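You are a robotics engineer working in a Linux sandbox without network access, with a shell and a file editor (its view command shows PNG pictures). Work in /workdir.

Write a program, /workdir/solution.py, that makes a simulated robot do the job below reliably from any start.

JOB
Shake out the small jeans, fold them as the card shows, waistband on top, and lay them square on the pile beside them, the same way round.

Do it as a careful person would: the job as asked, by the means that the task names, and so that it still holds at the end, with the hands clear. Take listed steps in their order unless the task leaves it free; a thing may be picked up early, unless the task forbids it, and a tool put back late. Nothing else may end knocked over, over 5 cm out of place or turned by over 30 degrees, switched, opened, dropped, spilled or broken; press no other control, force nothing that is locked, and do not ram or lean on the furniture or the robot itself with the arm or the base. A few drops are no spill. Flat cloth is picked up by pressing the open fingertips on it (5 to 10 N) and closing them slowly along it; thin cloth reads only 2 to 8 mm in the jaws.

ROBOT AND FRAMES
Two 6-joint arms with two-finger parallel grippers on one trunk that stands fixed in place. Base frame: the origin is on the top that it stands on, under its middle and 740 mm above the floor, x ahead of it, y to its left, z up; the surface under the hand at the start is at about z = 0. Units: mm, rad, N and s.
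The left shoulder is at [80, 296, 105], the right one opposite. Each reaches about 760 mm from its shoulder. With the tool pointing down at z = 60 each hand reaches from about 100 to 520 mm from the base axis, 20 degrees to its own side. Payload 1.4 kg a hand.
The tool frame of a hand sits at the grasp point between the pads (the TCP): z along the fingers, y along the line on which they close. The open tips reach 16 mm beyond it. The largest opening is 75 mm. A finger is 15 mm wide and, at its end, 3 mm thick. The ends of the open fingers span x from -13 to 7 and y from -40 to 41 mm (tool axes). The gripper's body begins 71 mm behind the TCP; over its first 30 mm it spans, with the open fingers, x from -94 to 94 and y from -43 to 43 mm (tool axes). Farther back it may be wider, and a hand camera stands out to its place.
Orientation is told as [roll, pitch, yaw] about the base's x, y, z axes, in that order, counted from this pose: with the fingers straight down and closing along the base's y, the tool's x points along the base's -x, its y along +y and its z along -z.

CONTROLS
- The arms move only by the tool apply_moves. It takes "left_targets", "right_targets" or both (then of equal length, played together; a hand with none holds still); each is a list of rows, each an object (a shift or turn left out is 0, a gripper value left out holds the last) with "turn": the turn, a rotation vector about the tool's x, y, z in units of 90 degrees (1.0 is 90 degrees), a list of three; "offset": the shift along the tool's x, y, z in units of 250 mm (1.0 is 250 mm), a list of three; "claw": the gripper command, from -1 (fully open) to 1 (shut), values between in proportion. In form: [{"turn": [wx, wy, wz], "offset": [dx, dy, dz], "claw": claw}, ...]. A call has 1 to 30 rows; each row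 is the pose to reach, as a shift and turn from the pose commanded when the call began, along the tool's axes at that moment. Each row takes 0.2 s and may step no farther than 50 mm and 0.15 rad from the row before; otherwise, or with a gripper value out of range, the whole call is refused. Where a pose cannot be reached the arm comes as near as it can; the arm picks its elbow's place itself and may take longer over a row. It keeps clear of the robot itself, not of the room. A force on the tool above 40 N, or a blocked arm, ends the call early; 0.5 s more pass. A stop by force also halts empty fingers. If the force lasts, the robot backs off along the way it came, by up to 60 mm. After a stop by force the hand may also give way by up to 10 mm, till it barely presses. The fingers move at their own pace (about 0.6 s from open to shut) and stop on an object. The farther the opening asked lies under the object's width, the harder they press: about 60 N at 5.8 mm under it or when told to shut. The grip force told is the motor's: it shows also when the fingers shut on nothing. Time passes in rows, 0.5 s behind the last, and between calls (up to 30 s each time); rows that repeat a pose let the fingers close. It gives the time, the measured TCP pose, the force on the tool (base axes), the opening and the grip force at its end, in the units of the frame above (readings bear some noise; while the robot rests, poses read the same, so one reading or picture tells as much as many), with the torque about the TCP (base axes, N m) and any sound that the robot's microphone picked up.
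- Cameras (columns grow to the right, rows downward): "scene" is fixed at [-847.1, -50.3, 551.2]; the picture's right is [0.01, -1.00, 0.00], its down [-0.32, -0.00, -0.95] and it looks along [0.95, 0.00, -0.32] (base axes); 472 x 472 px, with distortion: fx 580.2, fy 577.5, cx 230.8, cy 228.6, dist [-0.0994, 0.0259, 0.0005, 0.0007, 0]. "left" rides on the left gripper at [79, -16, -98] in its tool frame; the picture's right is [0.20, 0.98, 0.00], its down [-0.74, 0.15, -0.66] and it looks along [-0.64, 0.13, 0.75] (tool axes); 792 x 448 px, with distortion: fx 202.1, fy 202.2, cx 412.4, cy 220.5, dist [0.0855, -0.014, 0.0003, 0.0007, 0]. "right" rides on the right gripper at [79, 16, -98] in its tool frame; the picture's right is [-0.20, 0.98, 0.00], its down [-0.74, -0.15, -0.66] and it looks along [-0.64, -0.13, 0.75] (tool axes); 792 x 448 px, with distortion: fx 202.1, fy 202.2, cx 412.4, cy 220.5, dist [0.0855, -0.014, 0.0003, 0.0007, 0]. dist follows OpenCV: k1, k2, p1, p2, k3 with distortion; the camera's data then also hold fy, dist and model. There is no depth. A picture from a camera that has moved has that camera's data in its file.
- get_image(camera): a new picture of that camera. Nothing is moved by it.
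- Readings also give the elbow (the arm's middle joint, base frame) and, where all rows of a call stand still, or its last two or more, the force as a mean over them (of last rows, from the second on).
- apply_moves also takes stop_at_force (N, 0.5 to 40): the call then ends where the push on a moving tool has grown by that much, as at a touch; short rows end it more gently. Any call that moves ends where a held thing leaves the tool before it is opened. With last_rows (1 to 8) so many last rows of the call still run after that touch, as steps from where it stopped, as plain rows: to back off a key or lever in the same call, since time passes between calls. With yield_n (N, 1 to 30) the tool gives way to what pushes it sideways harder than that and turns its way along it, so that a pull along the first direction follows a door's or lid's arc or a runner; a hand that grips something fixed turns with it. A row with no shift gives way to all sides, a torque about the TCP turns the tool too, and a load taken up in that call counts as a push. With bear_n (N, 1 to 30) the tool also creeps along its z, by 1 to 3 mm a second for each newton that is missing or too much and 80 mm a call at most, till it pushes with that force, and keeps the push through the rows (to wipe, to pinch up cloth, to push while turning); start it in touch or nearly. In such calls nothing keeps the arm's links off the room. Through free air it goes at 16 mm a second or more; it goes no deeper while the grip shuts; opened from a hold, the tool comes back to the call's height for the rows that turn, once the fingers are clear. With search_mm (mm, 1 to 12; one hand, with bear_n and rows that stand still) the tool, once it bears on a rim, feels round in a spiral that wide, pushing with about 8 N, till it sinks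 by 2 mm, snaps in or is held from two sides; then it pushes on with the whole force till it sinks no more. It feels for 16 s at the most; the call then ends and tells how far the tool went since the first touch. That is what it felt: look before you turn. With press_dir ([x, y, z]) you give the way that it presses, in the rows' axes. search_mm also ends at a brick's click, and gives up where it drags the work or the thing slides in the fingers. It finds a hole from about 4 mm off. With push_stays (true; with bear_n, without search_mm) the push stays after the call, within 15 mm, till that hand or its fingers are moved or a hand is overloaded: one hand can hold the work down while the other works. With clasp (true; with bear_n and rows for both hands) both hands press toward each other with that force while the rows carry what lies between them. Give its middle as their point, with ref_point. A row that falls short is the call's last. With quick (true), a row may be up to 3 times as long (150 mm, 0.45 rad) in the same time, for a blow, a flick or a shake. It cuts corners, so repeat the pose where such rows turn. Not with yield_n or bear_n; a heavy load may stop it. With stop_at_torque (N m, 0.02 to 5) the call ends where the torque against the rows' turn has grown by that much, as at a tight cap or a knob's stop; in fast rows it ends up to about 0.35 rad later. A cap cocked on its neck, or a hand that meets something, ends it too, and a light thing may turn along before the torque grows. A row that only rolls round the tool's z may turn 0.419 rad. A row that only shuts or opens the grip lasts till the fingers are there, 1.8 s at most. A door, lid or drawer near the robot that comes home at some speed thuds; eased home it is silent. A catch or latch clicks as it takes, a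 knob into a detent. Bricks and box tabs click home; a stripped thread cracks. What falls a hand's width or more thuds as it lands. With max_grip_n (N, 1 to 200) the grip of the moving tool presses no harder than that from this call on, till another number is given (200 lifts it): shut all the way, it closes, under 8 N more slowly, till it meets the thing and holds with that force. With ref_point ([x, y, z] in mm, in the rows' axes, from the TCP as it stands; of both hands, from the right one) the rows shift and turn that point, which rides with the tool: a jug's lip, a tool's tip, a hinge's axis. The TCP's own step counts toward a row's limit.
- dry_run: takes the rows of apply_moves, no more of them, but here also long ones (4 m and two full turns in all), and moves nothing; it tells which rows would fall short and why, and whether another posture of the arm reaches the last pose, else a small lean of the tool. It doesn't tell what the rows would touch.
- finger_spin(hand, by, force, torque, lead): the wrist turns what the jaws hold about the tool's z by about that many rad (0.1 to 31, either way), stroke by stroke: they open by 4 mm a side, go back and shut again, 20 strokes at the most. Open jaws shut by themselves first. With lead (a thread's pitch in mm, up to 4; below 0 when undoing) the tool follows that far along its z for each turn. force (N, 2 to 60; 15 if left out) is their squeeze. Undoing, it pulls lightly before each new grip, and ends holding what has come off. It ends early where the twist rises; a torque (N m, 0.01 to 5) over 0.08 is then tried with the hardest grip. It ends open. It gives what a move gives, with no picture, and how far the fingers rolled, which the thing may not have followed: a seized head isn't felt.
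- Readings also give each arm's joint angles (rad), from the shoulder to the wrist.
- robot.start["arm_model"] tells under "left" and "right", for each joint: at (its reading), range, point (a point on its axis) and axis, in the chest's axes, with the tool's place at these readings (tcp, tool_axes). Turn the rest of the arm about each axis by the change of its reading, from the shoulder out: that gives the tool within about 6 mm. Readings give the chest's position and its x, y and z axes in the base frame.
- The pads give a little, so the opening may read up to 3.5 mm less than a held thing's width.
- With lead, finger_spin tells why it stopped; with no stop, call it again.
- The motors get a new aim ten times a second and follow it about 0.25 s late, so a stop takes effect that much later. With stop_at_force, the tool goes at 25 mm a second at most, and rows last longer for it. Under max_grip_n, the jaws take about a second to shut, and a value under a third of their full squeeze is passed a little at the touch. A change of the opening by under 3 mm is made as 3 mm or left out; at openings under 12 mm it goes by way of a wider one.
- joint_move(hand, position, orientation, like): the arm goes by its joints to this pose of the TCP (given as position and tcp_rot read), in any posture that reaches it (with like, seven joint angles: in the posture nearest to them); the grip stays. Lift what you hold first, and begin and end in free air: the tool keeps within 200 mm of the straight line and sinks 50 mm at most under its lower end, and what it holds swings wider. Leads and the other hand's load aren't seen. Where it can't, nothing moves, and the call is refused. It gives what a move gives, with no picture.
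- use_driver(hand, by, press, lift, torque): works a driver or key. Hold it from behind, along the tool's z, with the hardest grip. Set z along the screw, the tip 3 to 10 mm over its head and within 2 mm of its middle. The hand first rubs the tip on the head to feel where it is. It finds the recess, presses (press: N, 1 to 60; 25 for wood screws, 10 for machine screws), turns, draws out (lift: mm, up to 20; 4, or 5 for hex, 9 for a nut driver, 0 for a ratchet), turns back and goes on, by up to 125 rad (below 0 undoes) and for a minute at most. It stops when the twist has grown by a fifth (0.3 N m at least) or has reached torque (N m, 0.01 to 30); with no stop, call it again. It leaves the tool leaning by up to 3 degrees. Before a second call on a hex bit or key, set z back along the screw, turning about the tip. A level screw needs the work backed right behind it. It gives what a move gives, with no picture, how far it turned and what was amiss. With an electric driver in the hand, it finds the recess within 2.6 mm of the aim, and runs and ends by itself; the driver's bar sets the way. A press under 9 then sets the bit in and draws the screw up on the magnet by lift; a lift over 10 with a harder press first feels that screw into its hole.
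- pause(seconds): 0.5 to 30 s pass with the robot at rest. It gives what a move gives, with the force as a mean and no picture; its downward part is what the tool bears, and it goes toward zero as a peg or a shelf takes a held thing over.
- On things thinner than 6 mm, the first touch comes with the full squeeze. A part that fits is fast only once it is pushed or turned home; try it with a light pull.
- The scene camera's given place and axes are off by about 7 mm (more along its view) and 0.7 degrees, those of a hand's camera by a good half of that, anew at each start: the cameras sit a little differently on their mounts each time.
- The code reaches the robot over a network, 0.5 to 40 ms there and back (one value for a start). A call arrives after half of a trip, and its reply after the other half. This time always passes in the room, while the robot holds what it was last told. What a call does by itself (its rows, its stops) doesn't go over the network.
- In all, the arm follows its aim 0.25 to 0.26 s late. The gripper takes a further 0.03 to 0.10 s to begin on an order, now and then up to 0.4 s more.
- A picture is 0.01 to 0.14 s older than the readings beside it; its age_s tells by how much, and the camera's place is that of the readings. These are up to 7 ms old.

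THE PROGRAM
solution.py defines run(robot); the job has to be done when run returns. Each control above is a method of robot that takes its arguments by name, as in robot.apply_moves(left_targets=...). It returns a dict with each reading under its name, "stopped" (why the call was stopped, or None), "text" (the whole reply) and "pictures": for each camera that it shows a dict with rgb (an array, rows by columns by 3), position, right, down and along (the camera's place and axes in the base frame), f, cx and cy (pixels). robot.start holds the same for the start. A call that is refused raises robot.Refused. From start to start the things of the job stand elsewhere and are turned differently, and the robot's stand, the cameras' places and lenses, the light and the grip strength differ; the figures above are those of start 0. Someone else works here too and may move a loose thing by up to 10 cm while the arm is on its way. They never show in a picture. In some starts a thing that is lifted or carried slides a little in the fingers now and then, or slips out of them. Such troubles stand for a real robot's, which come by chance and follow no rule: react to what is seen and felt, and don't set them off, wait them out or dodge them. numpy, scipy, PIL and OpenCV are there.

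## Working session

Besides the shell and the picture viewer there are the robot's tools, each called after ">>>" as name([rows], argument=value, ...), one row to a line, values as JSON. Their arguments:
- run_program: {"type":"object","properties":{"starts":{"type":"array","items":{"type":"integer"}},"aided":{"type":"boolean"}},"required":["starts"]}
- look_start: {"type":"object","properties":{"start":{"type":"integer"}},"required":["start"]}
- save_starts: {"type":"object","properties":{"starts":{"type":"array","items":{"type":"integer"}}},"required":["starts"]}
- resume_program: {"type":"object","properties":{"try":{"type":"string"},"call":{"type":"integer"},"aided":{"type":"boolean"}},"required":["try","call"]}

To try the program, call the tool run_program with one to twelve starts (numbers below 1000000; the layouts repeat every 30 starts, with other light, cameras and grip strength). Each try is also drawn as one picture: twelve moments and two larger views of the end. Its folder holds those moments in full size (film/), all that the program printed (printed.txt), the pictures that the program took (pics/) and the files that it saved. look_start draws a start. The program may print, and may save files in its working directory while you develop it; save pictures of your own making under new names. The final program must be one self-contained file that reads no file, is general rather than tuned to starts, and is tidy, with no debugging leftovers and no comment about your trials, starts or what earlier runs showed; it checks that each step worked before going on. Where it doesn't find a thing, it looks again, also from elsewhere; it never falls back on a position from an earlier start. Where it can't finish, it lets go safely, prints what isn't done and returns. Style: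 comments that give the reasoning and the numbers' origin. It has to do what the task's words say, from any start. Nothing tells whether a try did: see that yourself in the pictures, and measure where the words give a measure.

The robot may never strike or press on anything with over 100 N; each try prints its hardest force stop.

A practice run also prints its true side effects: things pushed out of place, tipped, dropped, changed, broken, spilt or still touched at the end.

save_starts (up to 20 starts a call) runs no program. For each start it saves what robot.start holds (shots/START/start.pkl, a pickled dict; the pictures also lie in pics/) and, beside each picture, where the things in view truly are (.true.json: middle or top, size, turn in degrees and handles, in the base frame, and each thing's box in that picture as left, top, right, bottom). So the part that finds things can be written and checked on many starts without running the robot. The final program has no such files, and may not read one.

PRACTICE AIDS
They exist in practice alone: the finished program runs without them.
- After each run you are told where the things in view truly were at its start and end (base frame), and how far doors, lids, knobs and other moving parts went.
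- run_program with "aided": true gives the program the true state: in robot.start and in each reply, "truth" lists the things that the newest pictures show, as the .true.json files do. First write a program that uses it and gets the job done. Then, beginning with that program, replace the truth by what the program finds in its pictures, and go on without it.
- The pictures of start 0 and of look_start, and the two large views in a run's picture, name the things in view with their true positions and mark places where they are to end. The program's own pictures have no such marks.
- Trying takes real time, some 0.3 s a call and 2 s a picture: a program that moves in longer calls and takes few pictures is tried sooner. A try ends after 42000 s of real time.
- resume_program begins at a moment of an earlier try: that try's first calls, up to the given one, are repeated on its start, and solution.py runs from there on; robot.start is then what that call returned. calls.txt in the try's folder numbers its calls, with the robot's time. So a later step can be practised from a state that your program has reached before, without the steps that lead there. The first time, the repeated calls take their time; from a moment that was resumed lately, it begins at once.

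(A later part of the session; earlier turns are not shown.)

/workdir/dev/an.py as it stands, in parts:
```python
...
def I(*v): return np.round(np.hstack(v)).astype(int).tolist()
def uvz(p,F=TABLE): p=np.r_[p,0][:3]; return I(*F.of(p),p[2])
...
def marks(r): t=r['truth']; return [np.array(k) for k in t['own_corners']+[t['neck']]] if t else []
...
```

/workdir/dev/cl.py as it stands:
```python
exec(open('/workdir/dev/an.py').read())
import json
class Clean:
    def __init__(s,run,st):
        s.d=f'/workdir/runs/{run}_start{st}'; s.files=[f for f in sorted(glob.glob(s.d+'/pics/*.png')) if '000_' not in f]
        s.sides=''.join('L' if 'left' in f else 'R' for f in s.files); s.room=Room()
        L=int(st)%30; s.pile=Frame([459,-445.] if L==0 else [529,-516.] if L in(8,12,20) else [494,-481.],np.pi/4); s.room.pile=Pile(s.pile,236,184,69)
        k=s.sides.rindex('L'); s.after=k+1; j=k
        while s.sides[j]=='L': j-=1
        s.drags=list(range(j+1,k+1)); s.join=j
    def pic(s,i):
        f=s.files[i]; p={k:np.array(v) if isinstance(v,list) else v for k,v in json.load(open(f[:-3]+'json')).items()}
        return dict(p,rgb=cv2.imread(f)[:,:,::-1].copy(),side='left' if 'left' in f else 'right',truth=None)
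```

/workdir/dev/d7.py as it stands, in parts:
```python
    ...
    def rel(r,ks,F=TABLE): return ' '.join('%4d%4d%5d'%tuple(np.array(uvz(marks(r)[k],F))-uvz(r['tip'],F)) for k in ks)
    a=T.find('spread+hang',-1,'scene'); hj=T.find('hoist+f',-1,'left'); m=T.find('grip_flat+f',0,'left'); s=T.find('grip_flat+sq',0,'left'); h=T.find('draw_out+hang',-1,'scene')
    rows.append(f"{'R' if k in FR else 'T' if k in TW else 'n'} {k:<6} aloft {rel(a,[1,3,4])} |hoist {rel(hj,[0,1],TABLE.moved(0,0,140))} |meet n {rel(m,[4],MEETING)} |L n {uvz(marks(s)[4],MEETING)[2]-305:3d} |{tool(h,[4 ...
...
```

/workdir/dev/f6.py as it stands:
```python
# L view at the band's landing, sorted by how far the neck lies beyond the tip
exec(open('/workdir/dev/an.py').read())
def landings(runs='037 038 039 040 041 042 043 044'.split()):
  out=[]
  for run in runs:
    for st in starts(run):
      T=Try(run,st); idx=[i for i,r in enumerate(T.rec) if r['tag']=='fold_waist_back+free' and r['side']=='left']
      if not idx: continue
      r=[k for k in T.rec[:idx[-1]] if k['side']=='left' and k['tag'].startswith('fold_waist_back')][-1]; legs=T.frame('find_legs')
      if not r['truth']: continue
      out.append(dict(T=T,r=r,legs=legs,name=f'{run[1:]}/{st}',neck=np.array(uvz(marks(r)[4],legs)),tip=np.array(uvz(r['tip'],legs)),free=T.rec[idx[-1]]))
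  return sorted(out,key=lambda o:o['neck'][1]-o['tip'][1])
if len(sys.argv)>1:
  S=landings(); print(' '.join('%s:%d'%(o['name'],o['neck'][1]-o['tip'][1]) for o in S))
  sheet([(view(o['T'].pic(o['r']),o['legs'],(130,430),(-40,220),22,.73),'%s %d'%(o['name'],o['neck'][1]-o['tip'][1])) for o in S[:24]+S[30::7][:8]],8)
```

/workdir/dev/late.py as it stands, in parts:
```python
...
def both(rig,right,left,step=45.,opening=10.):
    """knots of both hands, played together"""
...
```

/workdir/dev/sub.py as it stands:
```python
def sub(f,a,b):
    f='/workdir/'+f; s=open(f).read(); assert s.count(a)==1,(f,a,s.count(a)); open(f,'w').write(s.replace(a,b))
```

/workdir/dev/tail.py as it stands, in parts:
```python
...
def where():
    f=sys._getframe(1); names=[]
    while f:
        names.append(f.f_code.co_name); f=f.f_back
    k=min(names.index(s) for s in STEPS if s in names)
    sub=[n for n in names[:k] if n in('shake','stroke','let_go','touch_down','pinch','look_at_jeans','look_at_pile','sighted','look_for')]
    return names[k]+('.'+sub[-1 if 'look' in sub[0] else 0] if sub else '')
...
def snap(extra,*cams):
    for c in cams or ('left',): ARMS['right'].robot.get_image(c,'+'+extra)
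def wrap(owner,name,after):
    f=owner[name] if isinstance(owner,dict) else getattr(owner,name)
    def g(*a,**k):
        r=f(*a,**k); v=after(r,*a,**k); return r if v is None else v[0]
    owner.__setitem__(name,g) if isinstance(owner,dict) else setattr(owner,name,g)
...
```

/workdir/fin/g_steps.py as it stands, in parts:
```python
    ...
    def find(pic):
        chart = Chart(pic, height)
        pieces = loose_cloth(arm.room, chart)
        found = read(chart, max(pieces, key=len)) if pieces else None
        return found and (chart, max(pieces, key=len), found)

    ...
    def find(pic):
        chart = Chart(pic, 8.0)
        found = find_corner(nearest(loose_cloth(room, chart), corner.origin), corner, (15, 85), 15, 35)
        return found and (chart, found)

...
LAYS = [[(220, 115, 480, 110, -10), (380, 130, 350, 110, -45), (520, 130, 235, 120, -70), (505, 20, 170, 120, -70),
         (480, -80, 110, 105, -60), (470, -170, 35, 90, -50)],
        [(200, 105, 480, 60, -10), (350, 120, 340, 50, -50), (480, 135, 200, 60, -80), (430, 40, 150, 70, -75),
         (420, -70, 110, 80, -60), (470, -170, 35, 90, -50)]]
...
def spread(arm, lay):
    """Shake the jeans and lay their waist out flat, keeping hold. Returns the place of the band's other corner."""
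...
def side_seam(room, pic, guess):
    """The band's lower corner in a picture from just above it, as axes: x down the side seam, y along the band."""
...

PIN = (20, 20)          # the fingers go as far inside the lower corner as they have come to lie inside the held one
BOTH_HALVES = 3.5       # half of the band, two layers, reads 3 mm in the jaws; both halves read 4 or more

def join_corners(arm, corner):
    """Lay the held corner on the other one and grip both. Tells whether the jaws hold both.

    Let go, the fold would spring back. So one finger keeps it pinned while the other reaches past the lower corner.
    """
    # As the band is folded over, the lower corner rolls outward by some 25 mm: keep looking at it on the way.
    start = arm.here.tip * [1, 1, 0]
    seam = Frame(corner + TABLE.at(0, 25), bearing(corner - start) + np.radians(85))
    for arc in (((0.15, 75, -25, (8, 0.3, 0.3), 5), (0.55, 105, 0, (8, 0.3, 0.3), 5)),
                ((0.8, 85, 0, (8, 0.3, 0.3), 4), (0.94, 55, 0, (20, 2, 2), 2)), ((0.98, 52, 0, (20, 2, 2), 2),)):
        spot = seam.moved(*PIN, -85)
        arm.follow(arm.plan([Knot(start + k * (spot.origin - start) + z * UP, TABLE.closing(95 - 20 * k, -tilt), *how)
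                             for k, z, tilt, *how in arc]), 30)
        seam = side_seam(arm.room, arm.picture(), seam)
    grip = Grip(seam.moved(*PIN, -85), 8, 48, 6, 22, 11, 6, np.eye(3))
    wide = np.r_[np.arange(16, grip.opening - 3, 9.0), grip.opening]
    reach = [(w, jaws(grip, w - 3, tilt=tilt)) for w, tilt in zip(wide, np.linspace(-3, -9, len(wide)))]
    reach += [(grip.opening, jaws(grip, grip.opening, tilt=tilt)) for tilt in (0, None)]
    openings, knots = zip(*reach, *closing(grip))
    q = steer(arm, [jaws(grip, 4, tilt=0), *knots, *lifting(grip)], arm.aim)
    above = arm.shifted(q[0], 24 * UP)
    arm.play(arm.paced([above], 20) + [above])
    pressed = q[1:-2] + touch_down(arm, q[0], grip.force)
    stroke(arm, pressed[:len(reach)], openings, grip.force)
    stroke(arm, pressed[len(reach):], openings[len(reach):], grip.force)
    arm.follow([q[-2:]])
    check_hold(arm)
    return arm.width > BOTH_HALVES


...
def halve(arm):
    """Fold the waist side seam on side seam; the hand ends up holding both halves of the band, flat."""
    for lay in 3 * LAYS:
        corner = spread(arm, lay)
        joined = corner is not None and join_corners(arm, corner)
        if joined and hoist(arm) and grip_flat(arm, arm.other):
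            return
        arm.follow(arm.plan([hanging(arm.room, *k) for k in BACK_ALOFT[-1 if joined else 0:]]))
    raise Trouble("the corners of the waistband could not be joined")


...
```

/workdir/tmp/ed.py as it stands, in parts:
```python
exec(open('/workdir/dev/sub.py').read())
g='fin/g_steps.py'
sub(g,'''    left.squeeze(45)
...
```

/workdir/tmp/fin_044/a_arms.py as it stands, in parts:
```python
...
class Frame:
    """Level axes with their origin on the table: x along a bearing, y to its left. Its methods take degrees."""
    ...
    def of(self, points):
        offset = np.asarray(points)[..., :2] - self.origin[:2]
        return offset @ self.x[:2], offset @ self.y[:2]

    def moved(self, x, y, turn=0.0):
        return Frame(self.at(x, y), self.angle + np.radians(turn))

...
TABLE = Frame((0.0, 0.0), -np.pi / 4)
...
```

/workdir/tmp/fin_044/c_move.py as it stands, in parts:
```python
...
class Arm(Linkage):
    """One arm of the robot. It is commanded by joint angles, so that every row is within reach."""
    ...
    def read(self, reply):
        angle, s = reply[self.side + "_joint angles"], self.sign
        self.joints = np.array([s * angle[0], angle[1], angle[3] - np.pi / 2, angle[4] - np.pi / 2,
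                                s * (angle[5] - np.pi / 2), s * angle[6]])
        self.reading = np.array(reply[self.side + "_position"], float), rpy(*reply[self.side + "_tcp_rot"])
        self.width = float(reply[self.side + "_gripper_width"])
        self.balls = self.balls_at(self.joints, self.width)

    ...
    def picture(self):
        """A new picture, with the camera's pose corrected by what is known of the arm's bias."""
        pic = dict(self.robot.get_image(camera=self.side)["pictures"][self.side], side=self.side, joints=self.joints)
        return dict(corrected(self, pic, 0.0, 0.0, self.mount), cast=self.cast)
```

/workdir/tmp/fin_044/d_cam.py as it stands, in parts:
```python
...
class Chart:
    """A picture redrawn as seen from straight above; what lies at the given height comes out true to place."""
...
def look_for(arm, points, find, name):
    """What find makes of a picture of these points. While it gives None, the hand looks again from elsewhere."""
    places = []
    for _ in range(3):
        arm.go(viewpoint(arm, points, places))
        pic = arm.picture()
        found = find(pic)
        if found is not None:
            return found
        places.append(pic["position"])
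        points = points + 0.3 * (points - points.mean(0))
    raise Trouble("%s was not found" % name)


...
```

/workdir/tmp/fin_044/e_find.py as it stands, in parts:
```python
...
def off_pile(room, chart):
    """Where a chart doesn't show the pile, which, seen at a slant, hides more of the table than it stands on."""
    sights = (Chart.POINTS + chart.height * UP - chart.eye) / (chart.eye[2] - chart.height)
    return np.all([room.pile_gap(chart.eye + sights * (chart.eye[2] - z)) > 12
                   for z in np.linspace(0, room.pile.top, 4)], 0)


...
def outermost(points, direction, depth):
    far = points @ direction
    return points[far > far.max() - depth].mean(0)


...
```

View /workdir/tmp/a.png

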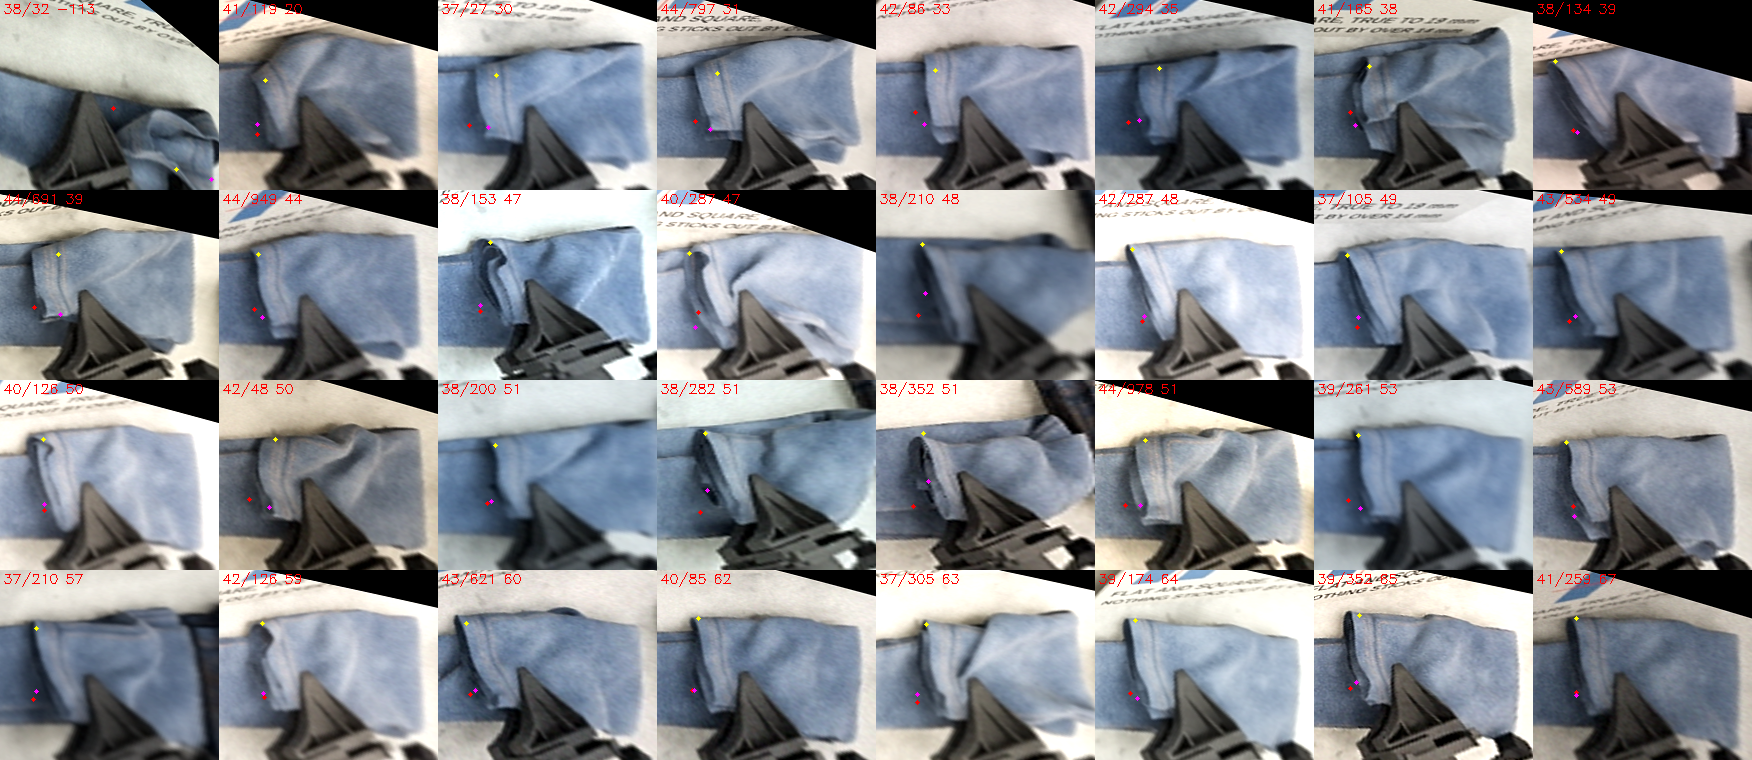

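```bash
cd /workdir; cat dev/e1.py; python3 dev/e1.py 045; cat dev/x16.py | head -40
```

```text
# clean run: last drag, fold state, end state
exec(open('/workdir/dev/cl.py').read())
run=sys.argv[1]; ims=[]; S=float(os.environ.get('S',.66))
for st in sys.argv[2:] or starts(run):
    T=Clean(run,st); print(st,T.sides[8:],len(T.drags))
    a=view(T.pic(T.drags[-1]),TABLE,(60,460),(-20,260),6,S); b=view(T.pic(T.after+1),TABLE,(60,560),(-20,260),20,S)
    c=view(T.pic(-1),T.pile.moved(0,0,180),(-165,165),(-140,140),102,S)
    ims.append((np.hstack([a,b,c]),st))
sheet(ims,2)
1020 RRRRLRRRLLLLRRRR 4
1051 RRRRLRRRLRRRR 1
1082 RRRRLRRRLLRRRR 2
1113 RRRRLRRRLRRRR 1
1144 RRRRLRRRLRRRR 1
1175 RRRRLRRRLLRRRR 2
1206 RRRRLRRRLRRRR 1
1237 RRRRLRRRLRRRR 1
1268 RRRRLRRRLRRRR 1
1299 RRRRRLRRRLLRRRR 2
1330 RRRRLRRRLLLRRRR 3
1361 RRRRLRRRLLLLLLRRRR 6


wrap(Arm,'squeeze',lambda r,a,w:(log('SQ',a.side,w,a.width),snap('sq','left','right') if a.side=='right' else None)[3:] or None)
LEFT_OUT = [(70, 24, -18, -55), (74, 58, -12, -58), (78, 72, 30, -58), (120, 0, 75, -48)]
if N%2: LAY_BAND = [(238, 124, 77, 90, -12, -92), (236, 98, 55, 90, -16, -92), (237, 64, 43, 90, -22, -90), (237, 86, 28, 90, -32, -90)]
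def after_run(): log('END',REC[-1]['truth'])
_inspect=inspect
def inspect(a):
    try: _inspect(a)
    except Trouble as t: print(t)
def fold_waist_back(arm, legs, trim):
    way = arm.plan([flat(legs, *k) for k in FOLD_BACK] + [flat(legs, *k, 3, 1.5) for k in LAY_BAND])
    arm.follow(way[:4], 32, (trim, 0.4 * trim))
    arm.follow(way[4:], 16, (0.4 * trim, 0.3 * trim))
    t=REC[-1]['truth']
    if t and legs.of(np.array(t['neck']))[1]-legs.of(np.mean(t['own_corners'][2:],0))[1]<84:
        log('RETRY')
        arm.follow(arm.plan([flat(legs,*k,3,1.5) for k in ((237,86,55,90,-22,-90),(240,40,55,90,-24,-90),(237,60,38,90,-26,-90),(237,86,28,90,-32,-90))]),16,(.3*trim,.3*trim))
    check_hold(arm)
    let_go(arm, arm.plan(backing_off(arm.here)), 26)
```

View /workdir/tmp/a.png

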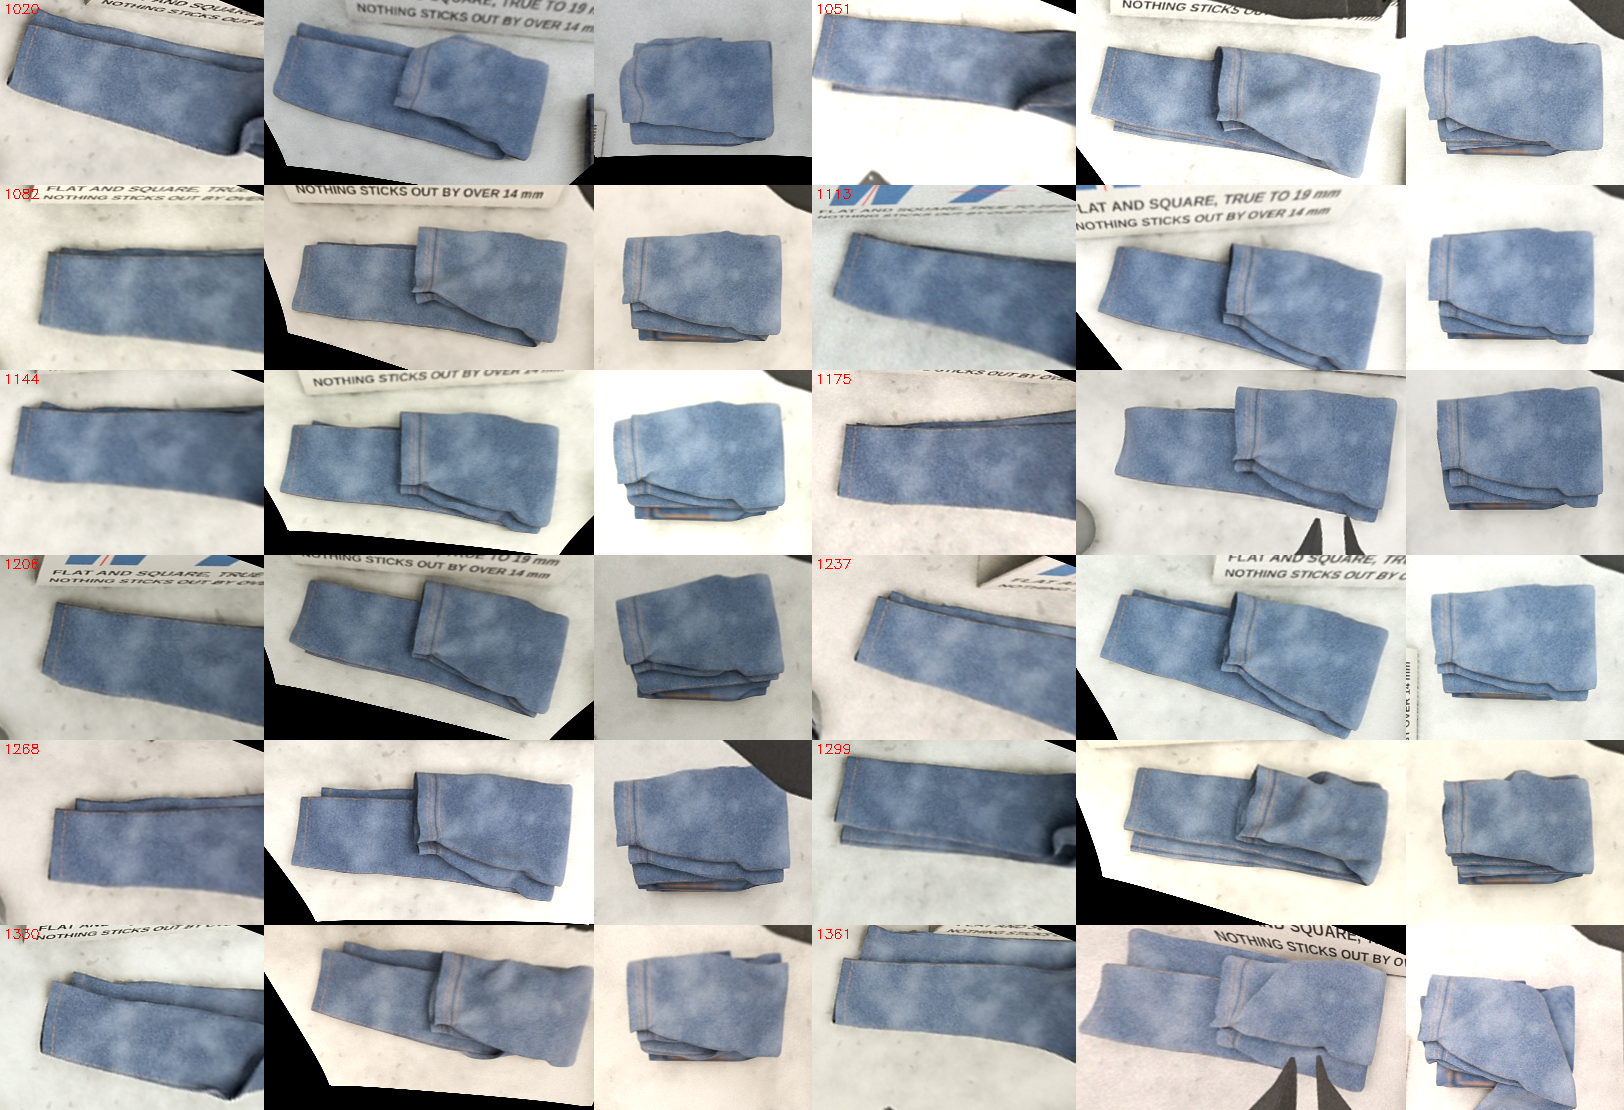

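```bash
cd /workdir; cat > dev/f7.py <<'E'
import sys; A=sys.argv[1:]; sys.argv=sys.argv[:1]
exec(open('/workdir/dev/f6.py').read())
S=landings(A)
for o in S[:16]+S[16::4]:
    T=o['T']; r=T.find('fold_waist_back+f',0,'left'); L=o['legs']; m=marks(r); e=marks(o['r']); d=T.find('draw_out',-1,'left'); h=T.find('draw_out+hang',-1,'scene')
    print('%7s'%o['name'],'hang',I((marks(h)[4]-h['tip'])@h['turn']),'drag',I(np.subtract(uvz(marks(d)[4],L),uvz(d['tip'],L))),'tip',uvz(r['tip'],L),'neck',uvz(m[4],L),'end tip',I(o['tip']),'neck',I(o['neck']),'B',uvz(e[2],L)[:2],'A',uvz(e[3],L)[:2])
E
python3 dev/f7.py 039 040 041 042 043 044
```

```text
 41/119 hang [8, -38, -61] drag [61, -44, -6] tip [277, 123, 94] neck [240, 83, 33] end tip [237, 90, 31] neck [194, 110, 12] B [183, 36] A [182, 50]
 44/797 hang [-3, 93, -23] drag [-64, -42, -34] tip [264, 128, 103] neck [220, 124, 18] end tip [240, 89, 34] neck [213, 120, 5] B [182, 54] A [204, 43]
  42/86 hang [-18, 88, -3] drag [-71, 37, -16] tip [278, 121, 94] neck [233, 130, 19] end tip [238, 90, 35] neck [212, 123, 9] B [185, 65] A [196, 49]
 42/294 hang [-28, 95, -2] drag [-71, 37, -9] tip [277, 124, 97] neck [228, 128, 29] end tip [237, 91, 35] neck [219, 126, 7] B [176, 52] A [191, 55]
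 41/165 hang [-3, -29, -21] drag [52, -5, 11] tip [276, 122, 94] neck [227, 126, 32] end tip [237, 90, 32] neck [205, 128, 7] B [180, 66] A [187, 47]
 44/691 hang [-2, 90, -17] drag [-77, -19, -30] tip [263, 134, 101] neck [220, 138, 18] end tip [237, 92, 35] neck [211, 131, 6] B [178, 60] A [213, 50]
 44/949 hang [-27, 101, 13] drag [-85, -8, -12] tip [262, 128, 100] neck [212, 134, 28] end tip [237, 87, 32] neck [184, 131, 10] B [178, 56] A [190, 46]
 40/287 hang [-32, 72, 8] drag [-73, 8, 9] tip [276, 121, 94] neck [222, 128, 42] end tip [236, 87, 29] neck [175, 134, 21] B [186, 52] A [182, 31]
 42/287 hang [-43, 52, 30] drag [-38, 52, 30] tip [278, 126, 96] neck [222, 149, 61] end tip [237, 90, 30] neck [182, 138, 18] B [195, 40] A [198, 47]
 43/534 hang [-30, 81, 26] drag [-73, -5, 13] tip [264, 128, 101] neck [210, 134, 46] end tip [235, 86, 30] neck [170, 135, 22] B [179, 40] A [188, 46]
 40/126 hang [13, -15, -34] drag [50, -16, -7] tip [278, 122, 94] neck [229, 137, 50] end tip [237, 88, 33] neck [190, 138, 22] B [190, 42] A [191, 50]
  42/48 hang [-17, 83, 29] drag [-73, 22, 2] tip [279, 121, 94] neck [229, 141, 29] end tip [237, 89, 34] neck [208, 139, 9] B [171, 56] A [200, 45]
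 44/978 hang [-11, 86, 16] drag [-72, 9, -11] tip [266, 127, 99] neck [221, 145, 32] end tip [238, 87, 31] neck [199, 138, 10] B [172, 47] A [192, 47]
 39/261 hang [-22, 88, 23] drag [-75, 23, -10] tip [277, 124, 96] neck [227, 146, 31] end tip [238, 90, 35] neck [191, 143, 10] B [177, 56] A [193, 43]
 43/589 hang [-27, 93, 23] drag [-80, 14, 2] tip [263, 124, 99] neck [216, 139, 35] end tip [237, 81, 26] neck [176, 134, 17] B [186, 47] A [187, 32]
  43/48 hang [-8, 94, 19] drag [-81, 6, -17] tip [263, 132, 99] neck [226, 147, 20] end tip [238, 88, 30] neck [178, 143, 11] B [181, 59] A [187, 44]
 43/548 hang [-39, 69, 39] drag [-63, 43, 26] tip [267, 130, 99] neck [211, 160, 56] end tip [237, 87, 31] neck [179, 143, 20] B [189, 42] A [192, 39]
 41/330 hang [-33, 66, 36] drag [-63, 27, 15] tip [276, 123, 97] neck [223, 136, 47] end tip [236, 90, 32] neck [187, 149, 20] B [181, 46] A [189, 58]
 43/294 hang [-24, 69, 47] drag [-59, 37, 11] tip [263, 129, 102] neck [221, 162, 55] end tip [236, 84, 29] neck [189, 143, 27] B [182, 47] A [179, 41]
 43/621 hang [-30, 87, 8] drag [-77, 15, -2] tip [261, 129, 100] neck [204, 138, 36] end tip [236, 87, 29] neck [170, 147, 15] B [175, 50] A [181, 55]
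 39/153 hang [-28, 82, 23] drag [-75, 28, 6] tip [280, 123, 97] neck [227, 140, 36] end tip [238, 88, 33] neck [180, 150, 12] B [177, 48] A [186, 44]
  41/48 hang [3, -41, -30] drag [66, -8, 16] tip [279, 122, 94] neck [212, 148, 43] end tip [238, 89, 31] neck [168, 151, 20] B [173, 50] A [173, 51]
 39/210 hang [-22, 67, 49] drag [-50, 51, 18] tip [278, 125, 97] neck [233, 158, 51] end tip [238, 90, 33] neck [195, 153, 15] B [182, 53] A [189, 55]
 39/174 hang [-25, 85, 38] drag [-69, 37, 6] tip [276, 119, 94] neck [226, 146, 34] end tip [238, 87, 31] neck [185, 151, 12] B [178, 51] A [189, 44]
 44/654 hang [-26, 90, 18] drag [-76, -1, -9] tip [263, 134, 102] neck [212, 147, 36] end tip [238, 90, 30] neck [176, 154, 16] B [186, 45] A [191, 57]
  40/34 hang [-43, 69, 52] drag [-12, 69, 39] tip [276, 123, 94] neck [211, 151, 48] end tip [235, 89, 31] neck [180, 154, 15] B [182, 52] A [193, 53]
 44/741 hang [-27, 66, 53] drag [-54, 57, 21] tip [261, 130, 101] neck [210, 164, 52] end tip [238, 87, 28] neck [183, 152, 24] B [185, 51] A [194, 50]
 43/619 hang [-28, 69, 59] drag [-33, 61, 22] tip [264, 126, 101] neck [213, 155, 48] end tip [237, 83, 29] neck [191, 150, 20] B [178, 44] A [198, 53]
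 42/250 hang [-22, 65, 49] drag [-57, 47, 16] tip [276, 122, 96] neck [229, 153, 48] end tip [236, 88, 30] neck [195, 156, 21] B [185, 48] A [187, 52]
 40/250 hang [-15, 71, 38] drag [-56, 49, 5] tip [279, 120, 97] neck [243, 151, 42] end tip [239, 88, 33] neck [210, 160, 21] B [195, 63] A [194, 67]
```

```bash
cd /workdir; cp -r fin tmp/fin_045; cat dev/sub.py; cat > /tmp/e.py <<'E'
exec(open('/workdir/dev/sub.py').read())
g='fin/g_steps.py'
sub(g,'''PIN = (20, 20) ''','''def rolled_under(room, pic, tip):
    """Whether the held half's side seam has rolled under itself, seen half way through the fold.

    The half then bulges out within 80 mm of the band, where it would else run straight on to the crotch.
    """
    chart, hand = Chart(pic, 30.0), Frame(tip, TABLE.angle)
    x, y = hand.of(Chart.POINTS)
    half = Chart.POINTS[ndimage.binary_opening(chart.denim, iterations=2) & off_pile(room, chart) & (abs(x + 80) < 110) & (y < 40)]
    return len(half) > 0 and hand.of(outermost(half, hand.moved(0, 0, -118).x, 3))[0] > -80


PIN = (20, 20) ''')
sub(g,'''def join_corners(arm, corner):
    """Lay the held corner on the other one and grip both. Tells whether the jaws hold both.
''','''def join_corners(arm, corner, choosy):
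    """Lay the held corner on the other one and grip both. Tells whether the jaws hold both.
''')
sub(g,'''        seam = side_seam(arm.room, arm.picture(), seam)
''','''        pic = arm.picture()
        if choosy and rolled_under(arm.room, pic, arm.tip):     # joined like this, the band would curl up
            return False
        seam, choosy = side_seam(arm.room, pic, seam), False
''')
sub(g,'''    for lay in 3 * LAYS:
        corner = spread(arm, lay)
        joined = corner is not None and join_corners(arm, corner)
''','''    for attempt, lay in enumerate((0, 0, 1, 0, 0, 1, 0)):
        corner = spread(arm, LAYS[lay])
        joined = corner is not None and join_corners(arm, corner, choosy=attempt < 4)
''')
E
python3 /tmp/e.py; cat > dev/x18.py <<'E'


wrap(G,'rolled_under',lambda r,*a:log('ROLLED',r))
wrap(Arm,'squeeze',lambda r,a,w:(log('SQ',a.side,w,a.width),snap('sq','left','right') if a.side=='right' else None)[3:] or None)
def after_run(): log('END',REC[-1]['truth'])
_inspect=inspect
def inspect(a):
    try: _inspect(a)
    except Trouble as t: print(t)
_follow=Arm.follow
def follow(a,legs,mm=45.,trim=(0.,0.)):
    if where()=='lay_on_pile' and mm==32:
        for part in (legs[:4],legs[4:5],legs[5:]): _follow(a,part,mm); snap('k','scene')
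    elif where()=='lay_on_pile' and mm==24:
        _follow(a,legs,mm,trim); snap('k','right')
    else: _follow(a,legs,mm,trim)
Arm.follow=follow
E
dev/mk.sh tail x18; cat dev/dry.sh; cat dev/fakesee.py | head -40
```

```text
def sub(f,a,b):
    f='/workdir/'+f; s=open(f).read(); assert s.count(a)==1,(f,a,s.count(a)); open(f,'w').write(s.replace(a,b))
#!/bin/bash
# dry.sh s1 s2 : kinematic dry runs
cd /workdir; for s in "$@"; do python3 dev/fake.py $s & done; wait
for s in "$@"; do echo "== $s"; grep -v "  move\|^PIC\|^HELD\|^SEE\|^CAL" tmp/fake_start$s/log.txt | cut -c1-${C:-300}; grep "  move" tmp/fake_start$s/log.txt | tail -1; grep -o "cpu [0-9.]*" tmp/fake_start$s/log.txt | awk '{s+=$2} END {print "cpu",s}'; done
def _T(arm,name): return [t for t in arm.robot.start['truth'] if t['name']==name][-1]
def calibrate(arm,pics,known=()): return pics
def find_card(pics): c=_T(ARMS['right'],'jeans folding card'); return Card(Frame(c['centre'],np.radians(c['yaw'])).moved(0,-96.5),230.)
def _heap():
    t=_T(ARMS['right'],'small jeans'); a0,b0=np.array([241.,-387]),np.array([279.,-27]); a,b=np.array(t['own_corners'][0][:2]),np.array(t['neck'][:2])
    return Frame(b,bearing(b-a)).at(*Frame(b0,bearing(b0-a0)).of(np.load('/workdir/tmp/heap0.npy')))
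def cloth_in(room,pics): return [np.array([_T(ARMS['right'],'folded small jeans')['centre']]),_heap()]
def patches(room,denim):
    if 'legs' in STATE: return [STATE['legs'].at(*np.meshgrid(np.arange(0,420,2),np.arange(0,175,2))).reshape(-1,3)]
    return [_heap()]
def pile_top(*a): return 69.
def find_pile(room,pic,near,top): return Pile(Frame(_T(ARMS['right'],'folded small jeans')['centre'],np.pi/4),236,184,69)
def changed(*a): return 0.
def find_corner(points,guess,*a): return guess
def free_corner(*a): return work_axes(a[0]).at(508,46)
def find_legs(room,pic,lane): STATE['legs']=lane.moved(95,lane.of(ARMS['right'].tip)[1]-105,-5); return STATE['legs'],144.,False
def find_band(*a): return STATE['legs'].moved(192,78)
def fake_width(): return 14 if 'legs' in STATE else 7 if 'join' in where() or 'flat' in where() or 'hoist' in where() else 3
def side_seam(room,pic,guess): return Frame(guess.origin,TABLE.angle+np.radians(155))
```

```bash
cd /workdir; cat >> dev/fakesee.py <<'E'
def rolled_under(*a): STATE['r']=STATE.get('r',0)+1; return STATE['r']<2
E
C=150 dev/dry.sh 1 12 | grep -i "halve\|==\|Trace\|Error\|Not done\|cpu"
```

```text
== 1
  plan halve gap [18] tip [0, 0, 0, 0] turn ['1/1/1', '9/3/9', '12/6/13', '19/6/19']
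  move inspect r 11 t 231.8 cpu 0.0 wall 25 tip [732, 29, 346] err [0, 0, 0] F [0, 1, -1] w 14.0 
cpu 24.4
== 12
  plan halve gap [19] tip [0, 0, 0, 0] turn ['1/1/1', '9/3/9', '5/6/7', '18/5/18']
  move inspect r 11 t 231.4 cpu 0.0 wall 25 tip [732, 29, 346] err [0, 0, 0] F [1, 0, 0] w 14.0 
cpu 24.5
```

>>> run_program(starts=[134,352,221,126,1020,1299,691,797,1330,1361,1206,119], aided=true)

```text
start 134: the program ran to its end; ended at 326 s after 219 calls; force stops 0; side effects: none; picture: runs/046_start134/film.png
truly, at the start (base frame, mm): small jeans middle [220.0, -109.0, 19.0], its own corners (two of the hem, then the upper outer ends) [[117.0, -382.0, 10.0], [299.0, -169.0, 5.0], [286.0, -169.0, 8.0], [226.0, -67.0, 2.0]], the middle of its top edge [311.0, -77.0, 3.0], 39% lying open; folded small jeans middle [494.0, -481.0, 64.0], turned -45.0 degrees; folded small jeans middle [484.0, -484.0, 39.0], turned -44.0 degrees; folded small jeans middle [495.0, -481.0, 13.0], turned -46.0 degrees; jeans folding card middle [475.0, -13.0, 133.0], turned -44.0 degrees
truly, at the end (base frame, mm): small jeans middle [504.0, -484.0, 92.0], its own corners (two of the hem, then the upper outer ends) [[443.0, -480.0, 84.0], [473.0, -469.0, 83.0], [555.0, -375.0, 110.0], [524.0, -374.0, 101.0]], the middle of its top edge [621.0, -440.0, 89.0], 24% lying open; folded small jeans middle [494.0, -481.0, 64.0], turned -45.0 degrees; folded small jeans middle [484.0, -484.0, 39.0], turned -44.0 degrees; folded small jeans middle [495.0, -481.0, 13.0], turned -46.0 degrees; jeans folding card middle [475.0, -13.0, 133.0], turned -44.0 degrees

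start 352: the program ran to its end; ended at 233 s after 157 calls; force stops 0; side effects: none; picture: runs/046_start352/film.png
truly, at the start (base frame, mm): small jeans middle [228.0, -111.0, 19.0], its own corners (two of the hem, then the upper outer ends) [[234.0, -402.0, 10.0], [323.0, -138.0, 5.0], [312.0, -142.0, 8.0], [219.0, -70.0, 2.0]], the middle of its top edge [301.0, -47.0, 3.0], 39% lying open; folded small jeans middle [494.0, -481.0, 64.0], turned -45.0 degrees; folded small jeans middle [484.0, -484.0, 39.0], turned -44.0 degrees; jeans folding card middle [532.0, -91.0, 133.0], turned -49.0 degrees; folded small jeans middle [495.0, -481.0, 13.0], turned -46.0 degrees
truly, at the end (base frame, mm): small jeans middle [493.0, -474.0, 92.0], its own corners (two of the hem, then the upper outer ends) [[429.0, -483.0, 78.0], [426.0, -489.0, 79.0], [552.0, -371.0, 108.0], [549.0, -380.0, 96.0]], the middle of its top edge [629.0, -445.0, 90.0], 23% lying open; folded small jeans middle [494.0, -481.0, 64.0], turned -45.0 degrees; folded small jeans middle [484.0, -484.0, 39.0], turned -44.0 degrees; folded small jeans middle [495.0, -481.0, 13.0], turned -46.0 degrees

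start 221: the program ran to its end; ended at 315 s after 208 calls; force stops 0; side effects: none; picture: runs/046_start221/film.png
truly, at the start (base frame, mm): small jeans middle [210.0, -84.0, 19.0], its own corners (two of the hem, then the upper outer ends) [[161.0, -371.0, 10.0], [299.0, -128.0, 5.0], [287.0, -130.0, 8.0], [209.0, -41.0, 2.0]], the middle of its top edge [294.0, -35.0, 3.0], 39% lying open; folded small jeans middle [494.0, -481.0, 64.0], turned -45.0 degrees; jeans folding card middle [552.0, -133.0, 133.0], turned -48.0 degrees; folded small jeans middle [484.0, -484.0, 39.0], turned -44.0 degrees; folded small jeans middle [495.0, -481.0, 13.0], turned -46.0 degrees
truly, at the end (base frame, mm): small jeans middle [505.0, -477.0, 93.0], its own corners (two of the hem, then the upper outer ends) [[424.0, -488.0, 86.0], [445.0, -488.0, 83.0], [551.0, -360.0, 107.0], [530.0, -360.0, 84.0]], the middle of its top edge [574.0, -424.0, 91.0], 24% lying open; folded small jeans middle [494.0, -481.0, 64.0], turned -45.0 degrees; folded small jeans middle [484.0, -484.0, 39.0], turned -44.0 degrees; folded small jeans middle [495.0, -481.0, 13.0], turned -46.0 degrees
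the jeans don't lie like the others

start 126: the program ran to its end; ended at 224 s after 150 calls; force stops 0; side effects: none; picture: runs/046_start126/film.png
truly, at the start (base frame, mm): small jeans middle [215.0, -147.0, 19.0], its own corners (two of the hem, then the upper outer ends) [[260.0, -434.0, 10.0], [313.0, -160.0, 5.0], [302.0, -166.0, 8.0], [200.0, -107.0, 2.0]], the middle of its top edge [279.0, -73.0, 3.0], 39% lying open; folded small jeans middle [494.0, -481.0, 64.0], turned -45.0 degrees; folded small jeans middle [484.0, -484.0, 39.0], turned -44.0 degrees; folded small jeans middle [495.0, -481.0, 13.0], turned -46.0 degrees; jeans folding card middle [449.0, 6.0, 133.0], turned -49.0 degrees
truly, at the end (base frame, mm): small jeans middle [504.0, -469.0, 92.0], its own corners (two of the hem, then the upper outer ends) [[429.0, -474.0, 79.0], [479.0, -461.0, 88.0], [567.0, -368.0, 107.0], [555.0, -380.0, 99.0]], the middle of its top edge [638.0, -444.0, 90.0], 23% lying open; folded small jeans middle [494.0, -481.0, 64.0], turned -45.0 degrees; folded small jeans middle [484.0, -484.0, 39.0], turned -44.0 degrees; folded small jeans middle [495.0, -481.0, 13.0], turned -46.0 degrees; jeans folding card middle [449.0, 6.0, 133.0], turned -49.0 degrees

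start 1020: the program ran to its end; ended at 221 s after 146 calls; force stops 0; side effects: none; picture: runs/046_start1020/film.png
truly, at the start (base frame, mm): small jeans middle [211.0, -97.0, 19.0], its own corners (two of the hem, then the upper outer ends) [[241.0, -387.0, 9.0], [308.0, -116.0, 5.0], [297.0, -121.0, 8.0], [198.0, -57.0, 2.0]], the middle of its top edge [279.0, -27.0, 3.0], 39% lying open; folded small jeans middle [459.0, -445.0, 64.0], turned -45.0 degrees; folded small jeans middle [449.0, -448.0, 39.0], turned -44.0 degrees; folded small jeans middle [460.0, -445.0, 13.0], turned -46.0 degrees; jeans folding card middle [509.0, -61.0, 133.0], turned -51.0 degrees
truly, at the end (base frame, mm): small jeans middle [460.0, -435.0, 92.0], its own corners (two of the hem, then the upper outer ends) [[400.0, -424.0, 79.0], [390.0, -425.0, 79.0], [529.0, -351.0, 113.0], [509.0, -349.0, 104.0]], the middle of its top edge [593.0, -420.0, 87.0], 23% lying open; folded small jeans middle [459.0, -445.0, 64.0], turned -45.0 degrees; folded small jeans middle [449.0, -448.0, 39.0], turned -44.0 degrees; folded small jeans middle [460.0, -445.0, 13.0], turned -46.0 degrees; jeans folding card middle [509.0, -61.0, 133.0], turned -51.0 degrees

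start 1299: the program ran to its end; ended at 240 s after 162 calls; force stops 0; side effects: none; picture: runs/046_start1299/film.png
truly, at the start (base frame, mm): small jeans middle [249.0, -150.0, 19.0], its own corners (two of the hem, then the upper outer ends) [[153.0, -425.0, 10.0], [329.0, -208.0, 5.0], [317.0, -208.0, 8.0], [255.0, -108.0, 2.0]], the middle of its top edge [340.0, -115.0, 3.0], 39% lying open; folded small jeans middle [494.0, -481.0, 64.0], turned -45.0 degrees; folded small jeans middle [484.0, -484.0, 39.0], turned -44.0 degrees; folded small jeans middle [495.0, -481.0, 13.0], turned -46.0 degrees; jeans folding card middle [442.0, 65.0, 133.0], turned -44.0 degrees
truly, at the end (base frame, mm): small jeans middle [501.0, -469.0, 92.0], its own corners (two of the hem, then the upper outer ends) [[439.0, -484.0, 79.0], [432.0, -480.0, 81.0], [562.0, -370.0, 108.0], [545.0, -374.0, 100.0]], the middle of its top edge [635.0, -437.0, 85.0], 23% lying open; folded small jeans middle [494.0, -481.0, 64.0], turned -45.0 degrees; folded small jeans middle [484.0, -484.0, 39.0], turned -44.0 degrees; folded small jeans middle [495.0, -481.0, 13.0], turned -46.0 degrees; jeans folding card middle [442.0, 65.0, 133.0], turned -44.0 degrees

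start 691: the program ran to its end; ended at 243 s after 162 calls; force stops 0; side effects: none; picture: runs/046_start691/film.png
truly, at the start (base frame, mm): small jeans middle [201.0, -115.0, 19.0], its own corners (two of the hem, then the upper outer ends) [[120.0, -395.0, 10.0], [284.0, -168.0, 5.0], [272.0, -169.0, 8.0], [204.0, -72.0, 2.0]], the middle of its top edge [290.0, -75.0, 3.0], 39% lying open; folded small jeans middle [494.0, -481.0, 64.0], turned -45.0 degrees; folded small jeans middle [484.0, -484.0, 39.0], turned -44.0 degrees; folded small jeans middle [495.0, -481.0, 13.0], turned -46.0 degrees; jeans folding card middle [472.0, 2.0, 133.0], turned -45.0 degrees
truly, at the end (base frame, mm): small jeans middle [498.0, -471.0, 92.0], its own corners (two of the hem, then the upper outer ends) [[443.0, -474.0, 79.0], [432.0, -459.0, 79.0], [555.0, -369.0, 109.0], [541.0, -371.0, 102.0]], the middle of its top edge [628.0, -441.0, 91.0], 23% lying open; folded small jeans middle [494.0, -481.0, 64.0], turned -45.0 degrees; folded small jeans middle [484.0, -484.0, 39.0], turned -44.0 degrees; folded small jeans middle [495.0, -481.0, 13.0], turned -46.0 degrees; jeans folding card middle [472.0, 2.0, 133.0], turned -45.0 degrees

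start 797: the program ran to its end; ended at 302 s after 211 calls; force stops 0; side effects: none; picture: runs/046_start797/film.png
truly, at the start (base frame, mm): small jeans middle [213.0, -70.0, 19.0], its own corners (two of the hem, then the upper outer ends) [[182.0, -359.0, 10.0], [305.0, -108.0, 5.0], [293.0, -111.0, 8.0], [209.0, -27.0, 2.0]], the middle of its top edge [294.0, -16.0, 3.0], 39% lying open; folded small jeans middle [494.0, -481.0, 64.0], turned -45.0 degrees; folded small jeans middle [484.0, -484.0, 39.0], turned -44.0 degrees; folded small jeans middle [495.0, -481.0, 13.0], turned -46.0 degrees; jeans folding card middle [514.0, -49.0, 133.0], turned -52.0 degrees
truly, at the end (base frame, mm): small jeans middle [493.0, -467.0, 91.0], its own corners (two of the hem, then the upper outer ends) [[453.0, -459.0, 79.0], [456.0, -458.0, 86.0], [556.0, -379.0, 110.0], [544.0, -373.0, 104.0]], the middle of its top edge [623.0, -450.0, 94.0], 24% lying open; folded small jeans middle [494.0, -481.0, 64.0], turned -45.0 degrees; folded small jeans middle [484.0, -484.0, 39.0], turned -44.0 degrees; folded small jeans middle [495.0, -481.0, 13.0], turned -46.0 degrees; jeans folding card middle [514.0, -49.0, 133.0], turned -52.0 degrees

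start 1330: the program ran to its end; ended at 216 s after 146 calls; force stops 0; side effects: none; picture: runs/046_start1330/film.png
truly, at the start (base frame, mm): small jeans middle [197.0, -152.0, 19.0], its own corners (two of the hem, then the upper outer ends) [[236.0, -440.0, 10.0], [295.0, -167.0, 5.0], [284.0, -173.0, 8.0], [183.0, -111.0, 2.0]], the middle of its top edge [263.0, -80.0, 3.0], 39% lying open; folded small jeans middle [494.0, -481.0, 64.0], turned -45.0 degrees; folded small jeans middle [484.0, -484.0, 39.0], turned -44.0 degrees; folded small jeans middle [495.0, -481.0, 13.0], turned -46.0 degrees; jeans folding card middle [477.0, 41.0, 133.0], turned -43.0 degrees
truly, at the end (base frame, mm): small jeans middle [506.0, -473.0, 92.0], its own corners (two of the hem, then the upper outer ends) [[466.0, -505.0, 79.0], [474.0, -470.0, 82.0], [568.0, -380.0, 116.0], [548.0, -378.0, 107.0]], the middle of its top edge [636.0, -446.0, 83.0], 24% lying open; folded small jeans middle [494.0, -481.0, 64.0], turned -45.0 degrees; folded small jeans middle [484.0, -484.0, 39.0], turned -44.0 degrees; folded small jeans middle [495.0, -481.0, 13.0], turned -46.0 degrees; jeans folding card middle [477.0, 41.0, 133.0], turned -43.0 degrees

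start 1361: the program ran to its end; ended at 219 s after 149 calls; force stops 0; side effects: none; picture: runs/046_start1361/film.png
truly, at the start (base frame, mm): small jeans middle [210.0, -84.0, 19.0], its own corners (two of the hem, then the upper outer ends) [[161.0, -371.0, 10.0], [299.0, -128.0, 5.0], [287.0, -130.0, 8.0], [209.0, -41.0, 2.0]], the middle of its top edge [294.0, -35.0, 3.0], 39% lying open; folded small jeans middle [494.0, -481.0, 64.0], turned -45.0 degrees; jeans folding card middle [552.0, -133.0, 133.0], turned -48.0 degrees; folded small jeans middle [484.0, -484.0, 39.0], turned -44.0 degrees; folded small jeans middle [495.0, -481.0, 13.0], turned -46.0 degrees
truly, at the end (base frame, mm): small jeans middle [496.0, -474.0, 91.0], its own corners (two of the hem, then the upper outer ends) [[436.0, -489.0, 79.0], [424.0, -480.0, 79.0], [558.0, -375.0, 113.0], [547.0, -378.0, 101.0]], the middle of its top edge [633.0, -447.0, 86.0], 24% lying open; folded small jeans middle [494.0, -481.0, 64.0], turned -45.0 degrees; folded small jeans middle [484.0, -484.0, 39.0], turned -44.0 degrees; folded small jeans middle [495.0, -481.0, 13.0], turned -46.0 degrees

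start 1206: the program ran to its end; ended at 212 s after 149 calls; force stops 0; side effects: none; picture: runs/046_start1206/film.png
truly, at the start (base frame, mm): small jeans middle [215.0, -147.0, 19.0], its own corners (two of the hem, then the upper outer ends) [[260.0, -434.0, 10.0], [313.0, -160.0, 5.0], [302.0, -166.0, 8.0], [200.0, -107.0, 2.0]], the middle of its top edge [279.0, -73.0, 3.0], 39% lying open; folded small jeans middle [494.0, -481.0, 64.0], turned -45.0 degrees; folded small jeans middle [484.0, -484.0, 39.0], turned -44.0 degrees; folded small jeans middle [495.0, -481.0, 13.0], turned -46.0 degrees; jeans folding card middle [449.0, 6.0, 133.0], turned -49.0 degrees
truly, at the end (base frame, mm): small jeans middle [504.0, -471.0, 92.0], its own corners (two of the hem, then the upper outer ends) [[438.0, -478.0, 79.0], [432.0, -479.0, 80.0], [555.0, -367.0, 110.0], [552.0, -379.0, 99.0]], the middle of its top edge [636.0, -440.0, 91.0], 23% lying open; folded small jeans middle [494.0, -481.0, 64.0], turned -45.0 degrees; folded small jeans middle [484.0, -484.0, 39.0], turned -44.0 degrees; folded small jeans middle [495.0, -481.0, 13.0], turned -46.0 degrees; jeans folding card middle [449.0, 6.0, 133.0], turned -49.0 degrees

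start 119: the program ran to its end; ended at 263 s after 185 calls; force stops 0; side effects: none; picture: runs/046_start119/film.png
truly, at the start (base frame, mm): small jeans middle [236.0, -154.0, 19.0], its own corners (two of the hem, then the upper outer ends) [[158.0, -435.0, 10.0], [319.0, -207.0, 5.0], [307.0, -208.0, 8.0], [239.0, -111.0, 2.0]], the middle of its top edge [324.0, -114.0, 3.0], 39% lying open; folded small jeans middle [494.0, -481.0, 64.0], turned -45.0 degrees; folded small jeans middle [484.0, -484.0, 39.0], turned -44.0 degrees; jeans folding card middle [394.0, 41.0, 133.0], turned -39.0 degrees; folded small jeans middle [495.0, -481.0, 13.0], turned -46.0 degrees
truly, at the end (base frame, mm): small jeans middle [500.0, -476.0, 93.0], its own corners (two of the hem, then the upper outer ends) [[447.0, -488.0, 82.0], [425.0, -496.0, 79.0], [559.0, -375.0, 107.0], [557.0, -386.0, 97.0]], the middle of its top edge [623.0, -465.0, 94.0], 22% lying open; folded small jeans middle [494.0, -481.0, 64.0], turned -45.0 degrees; folded small jeans middle [484.0, -484.0, 39.0], turned -44.0 degrees; folded small jeans middle [495.0, -481.0, 13.0], turned -46.0 degrees; jeans folding card middle [394.0, 41.0, 133.0], turned -39.0 degrees
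```

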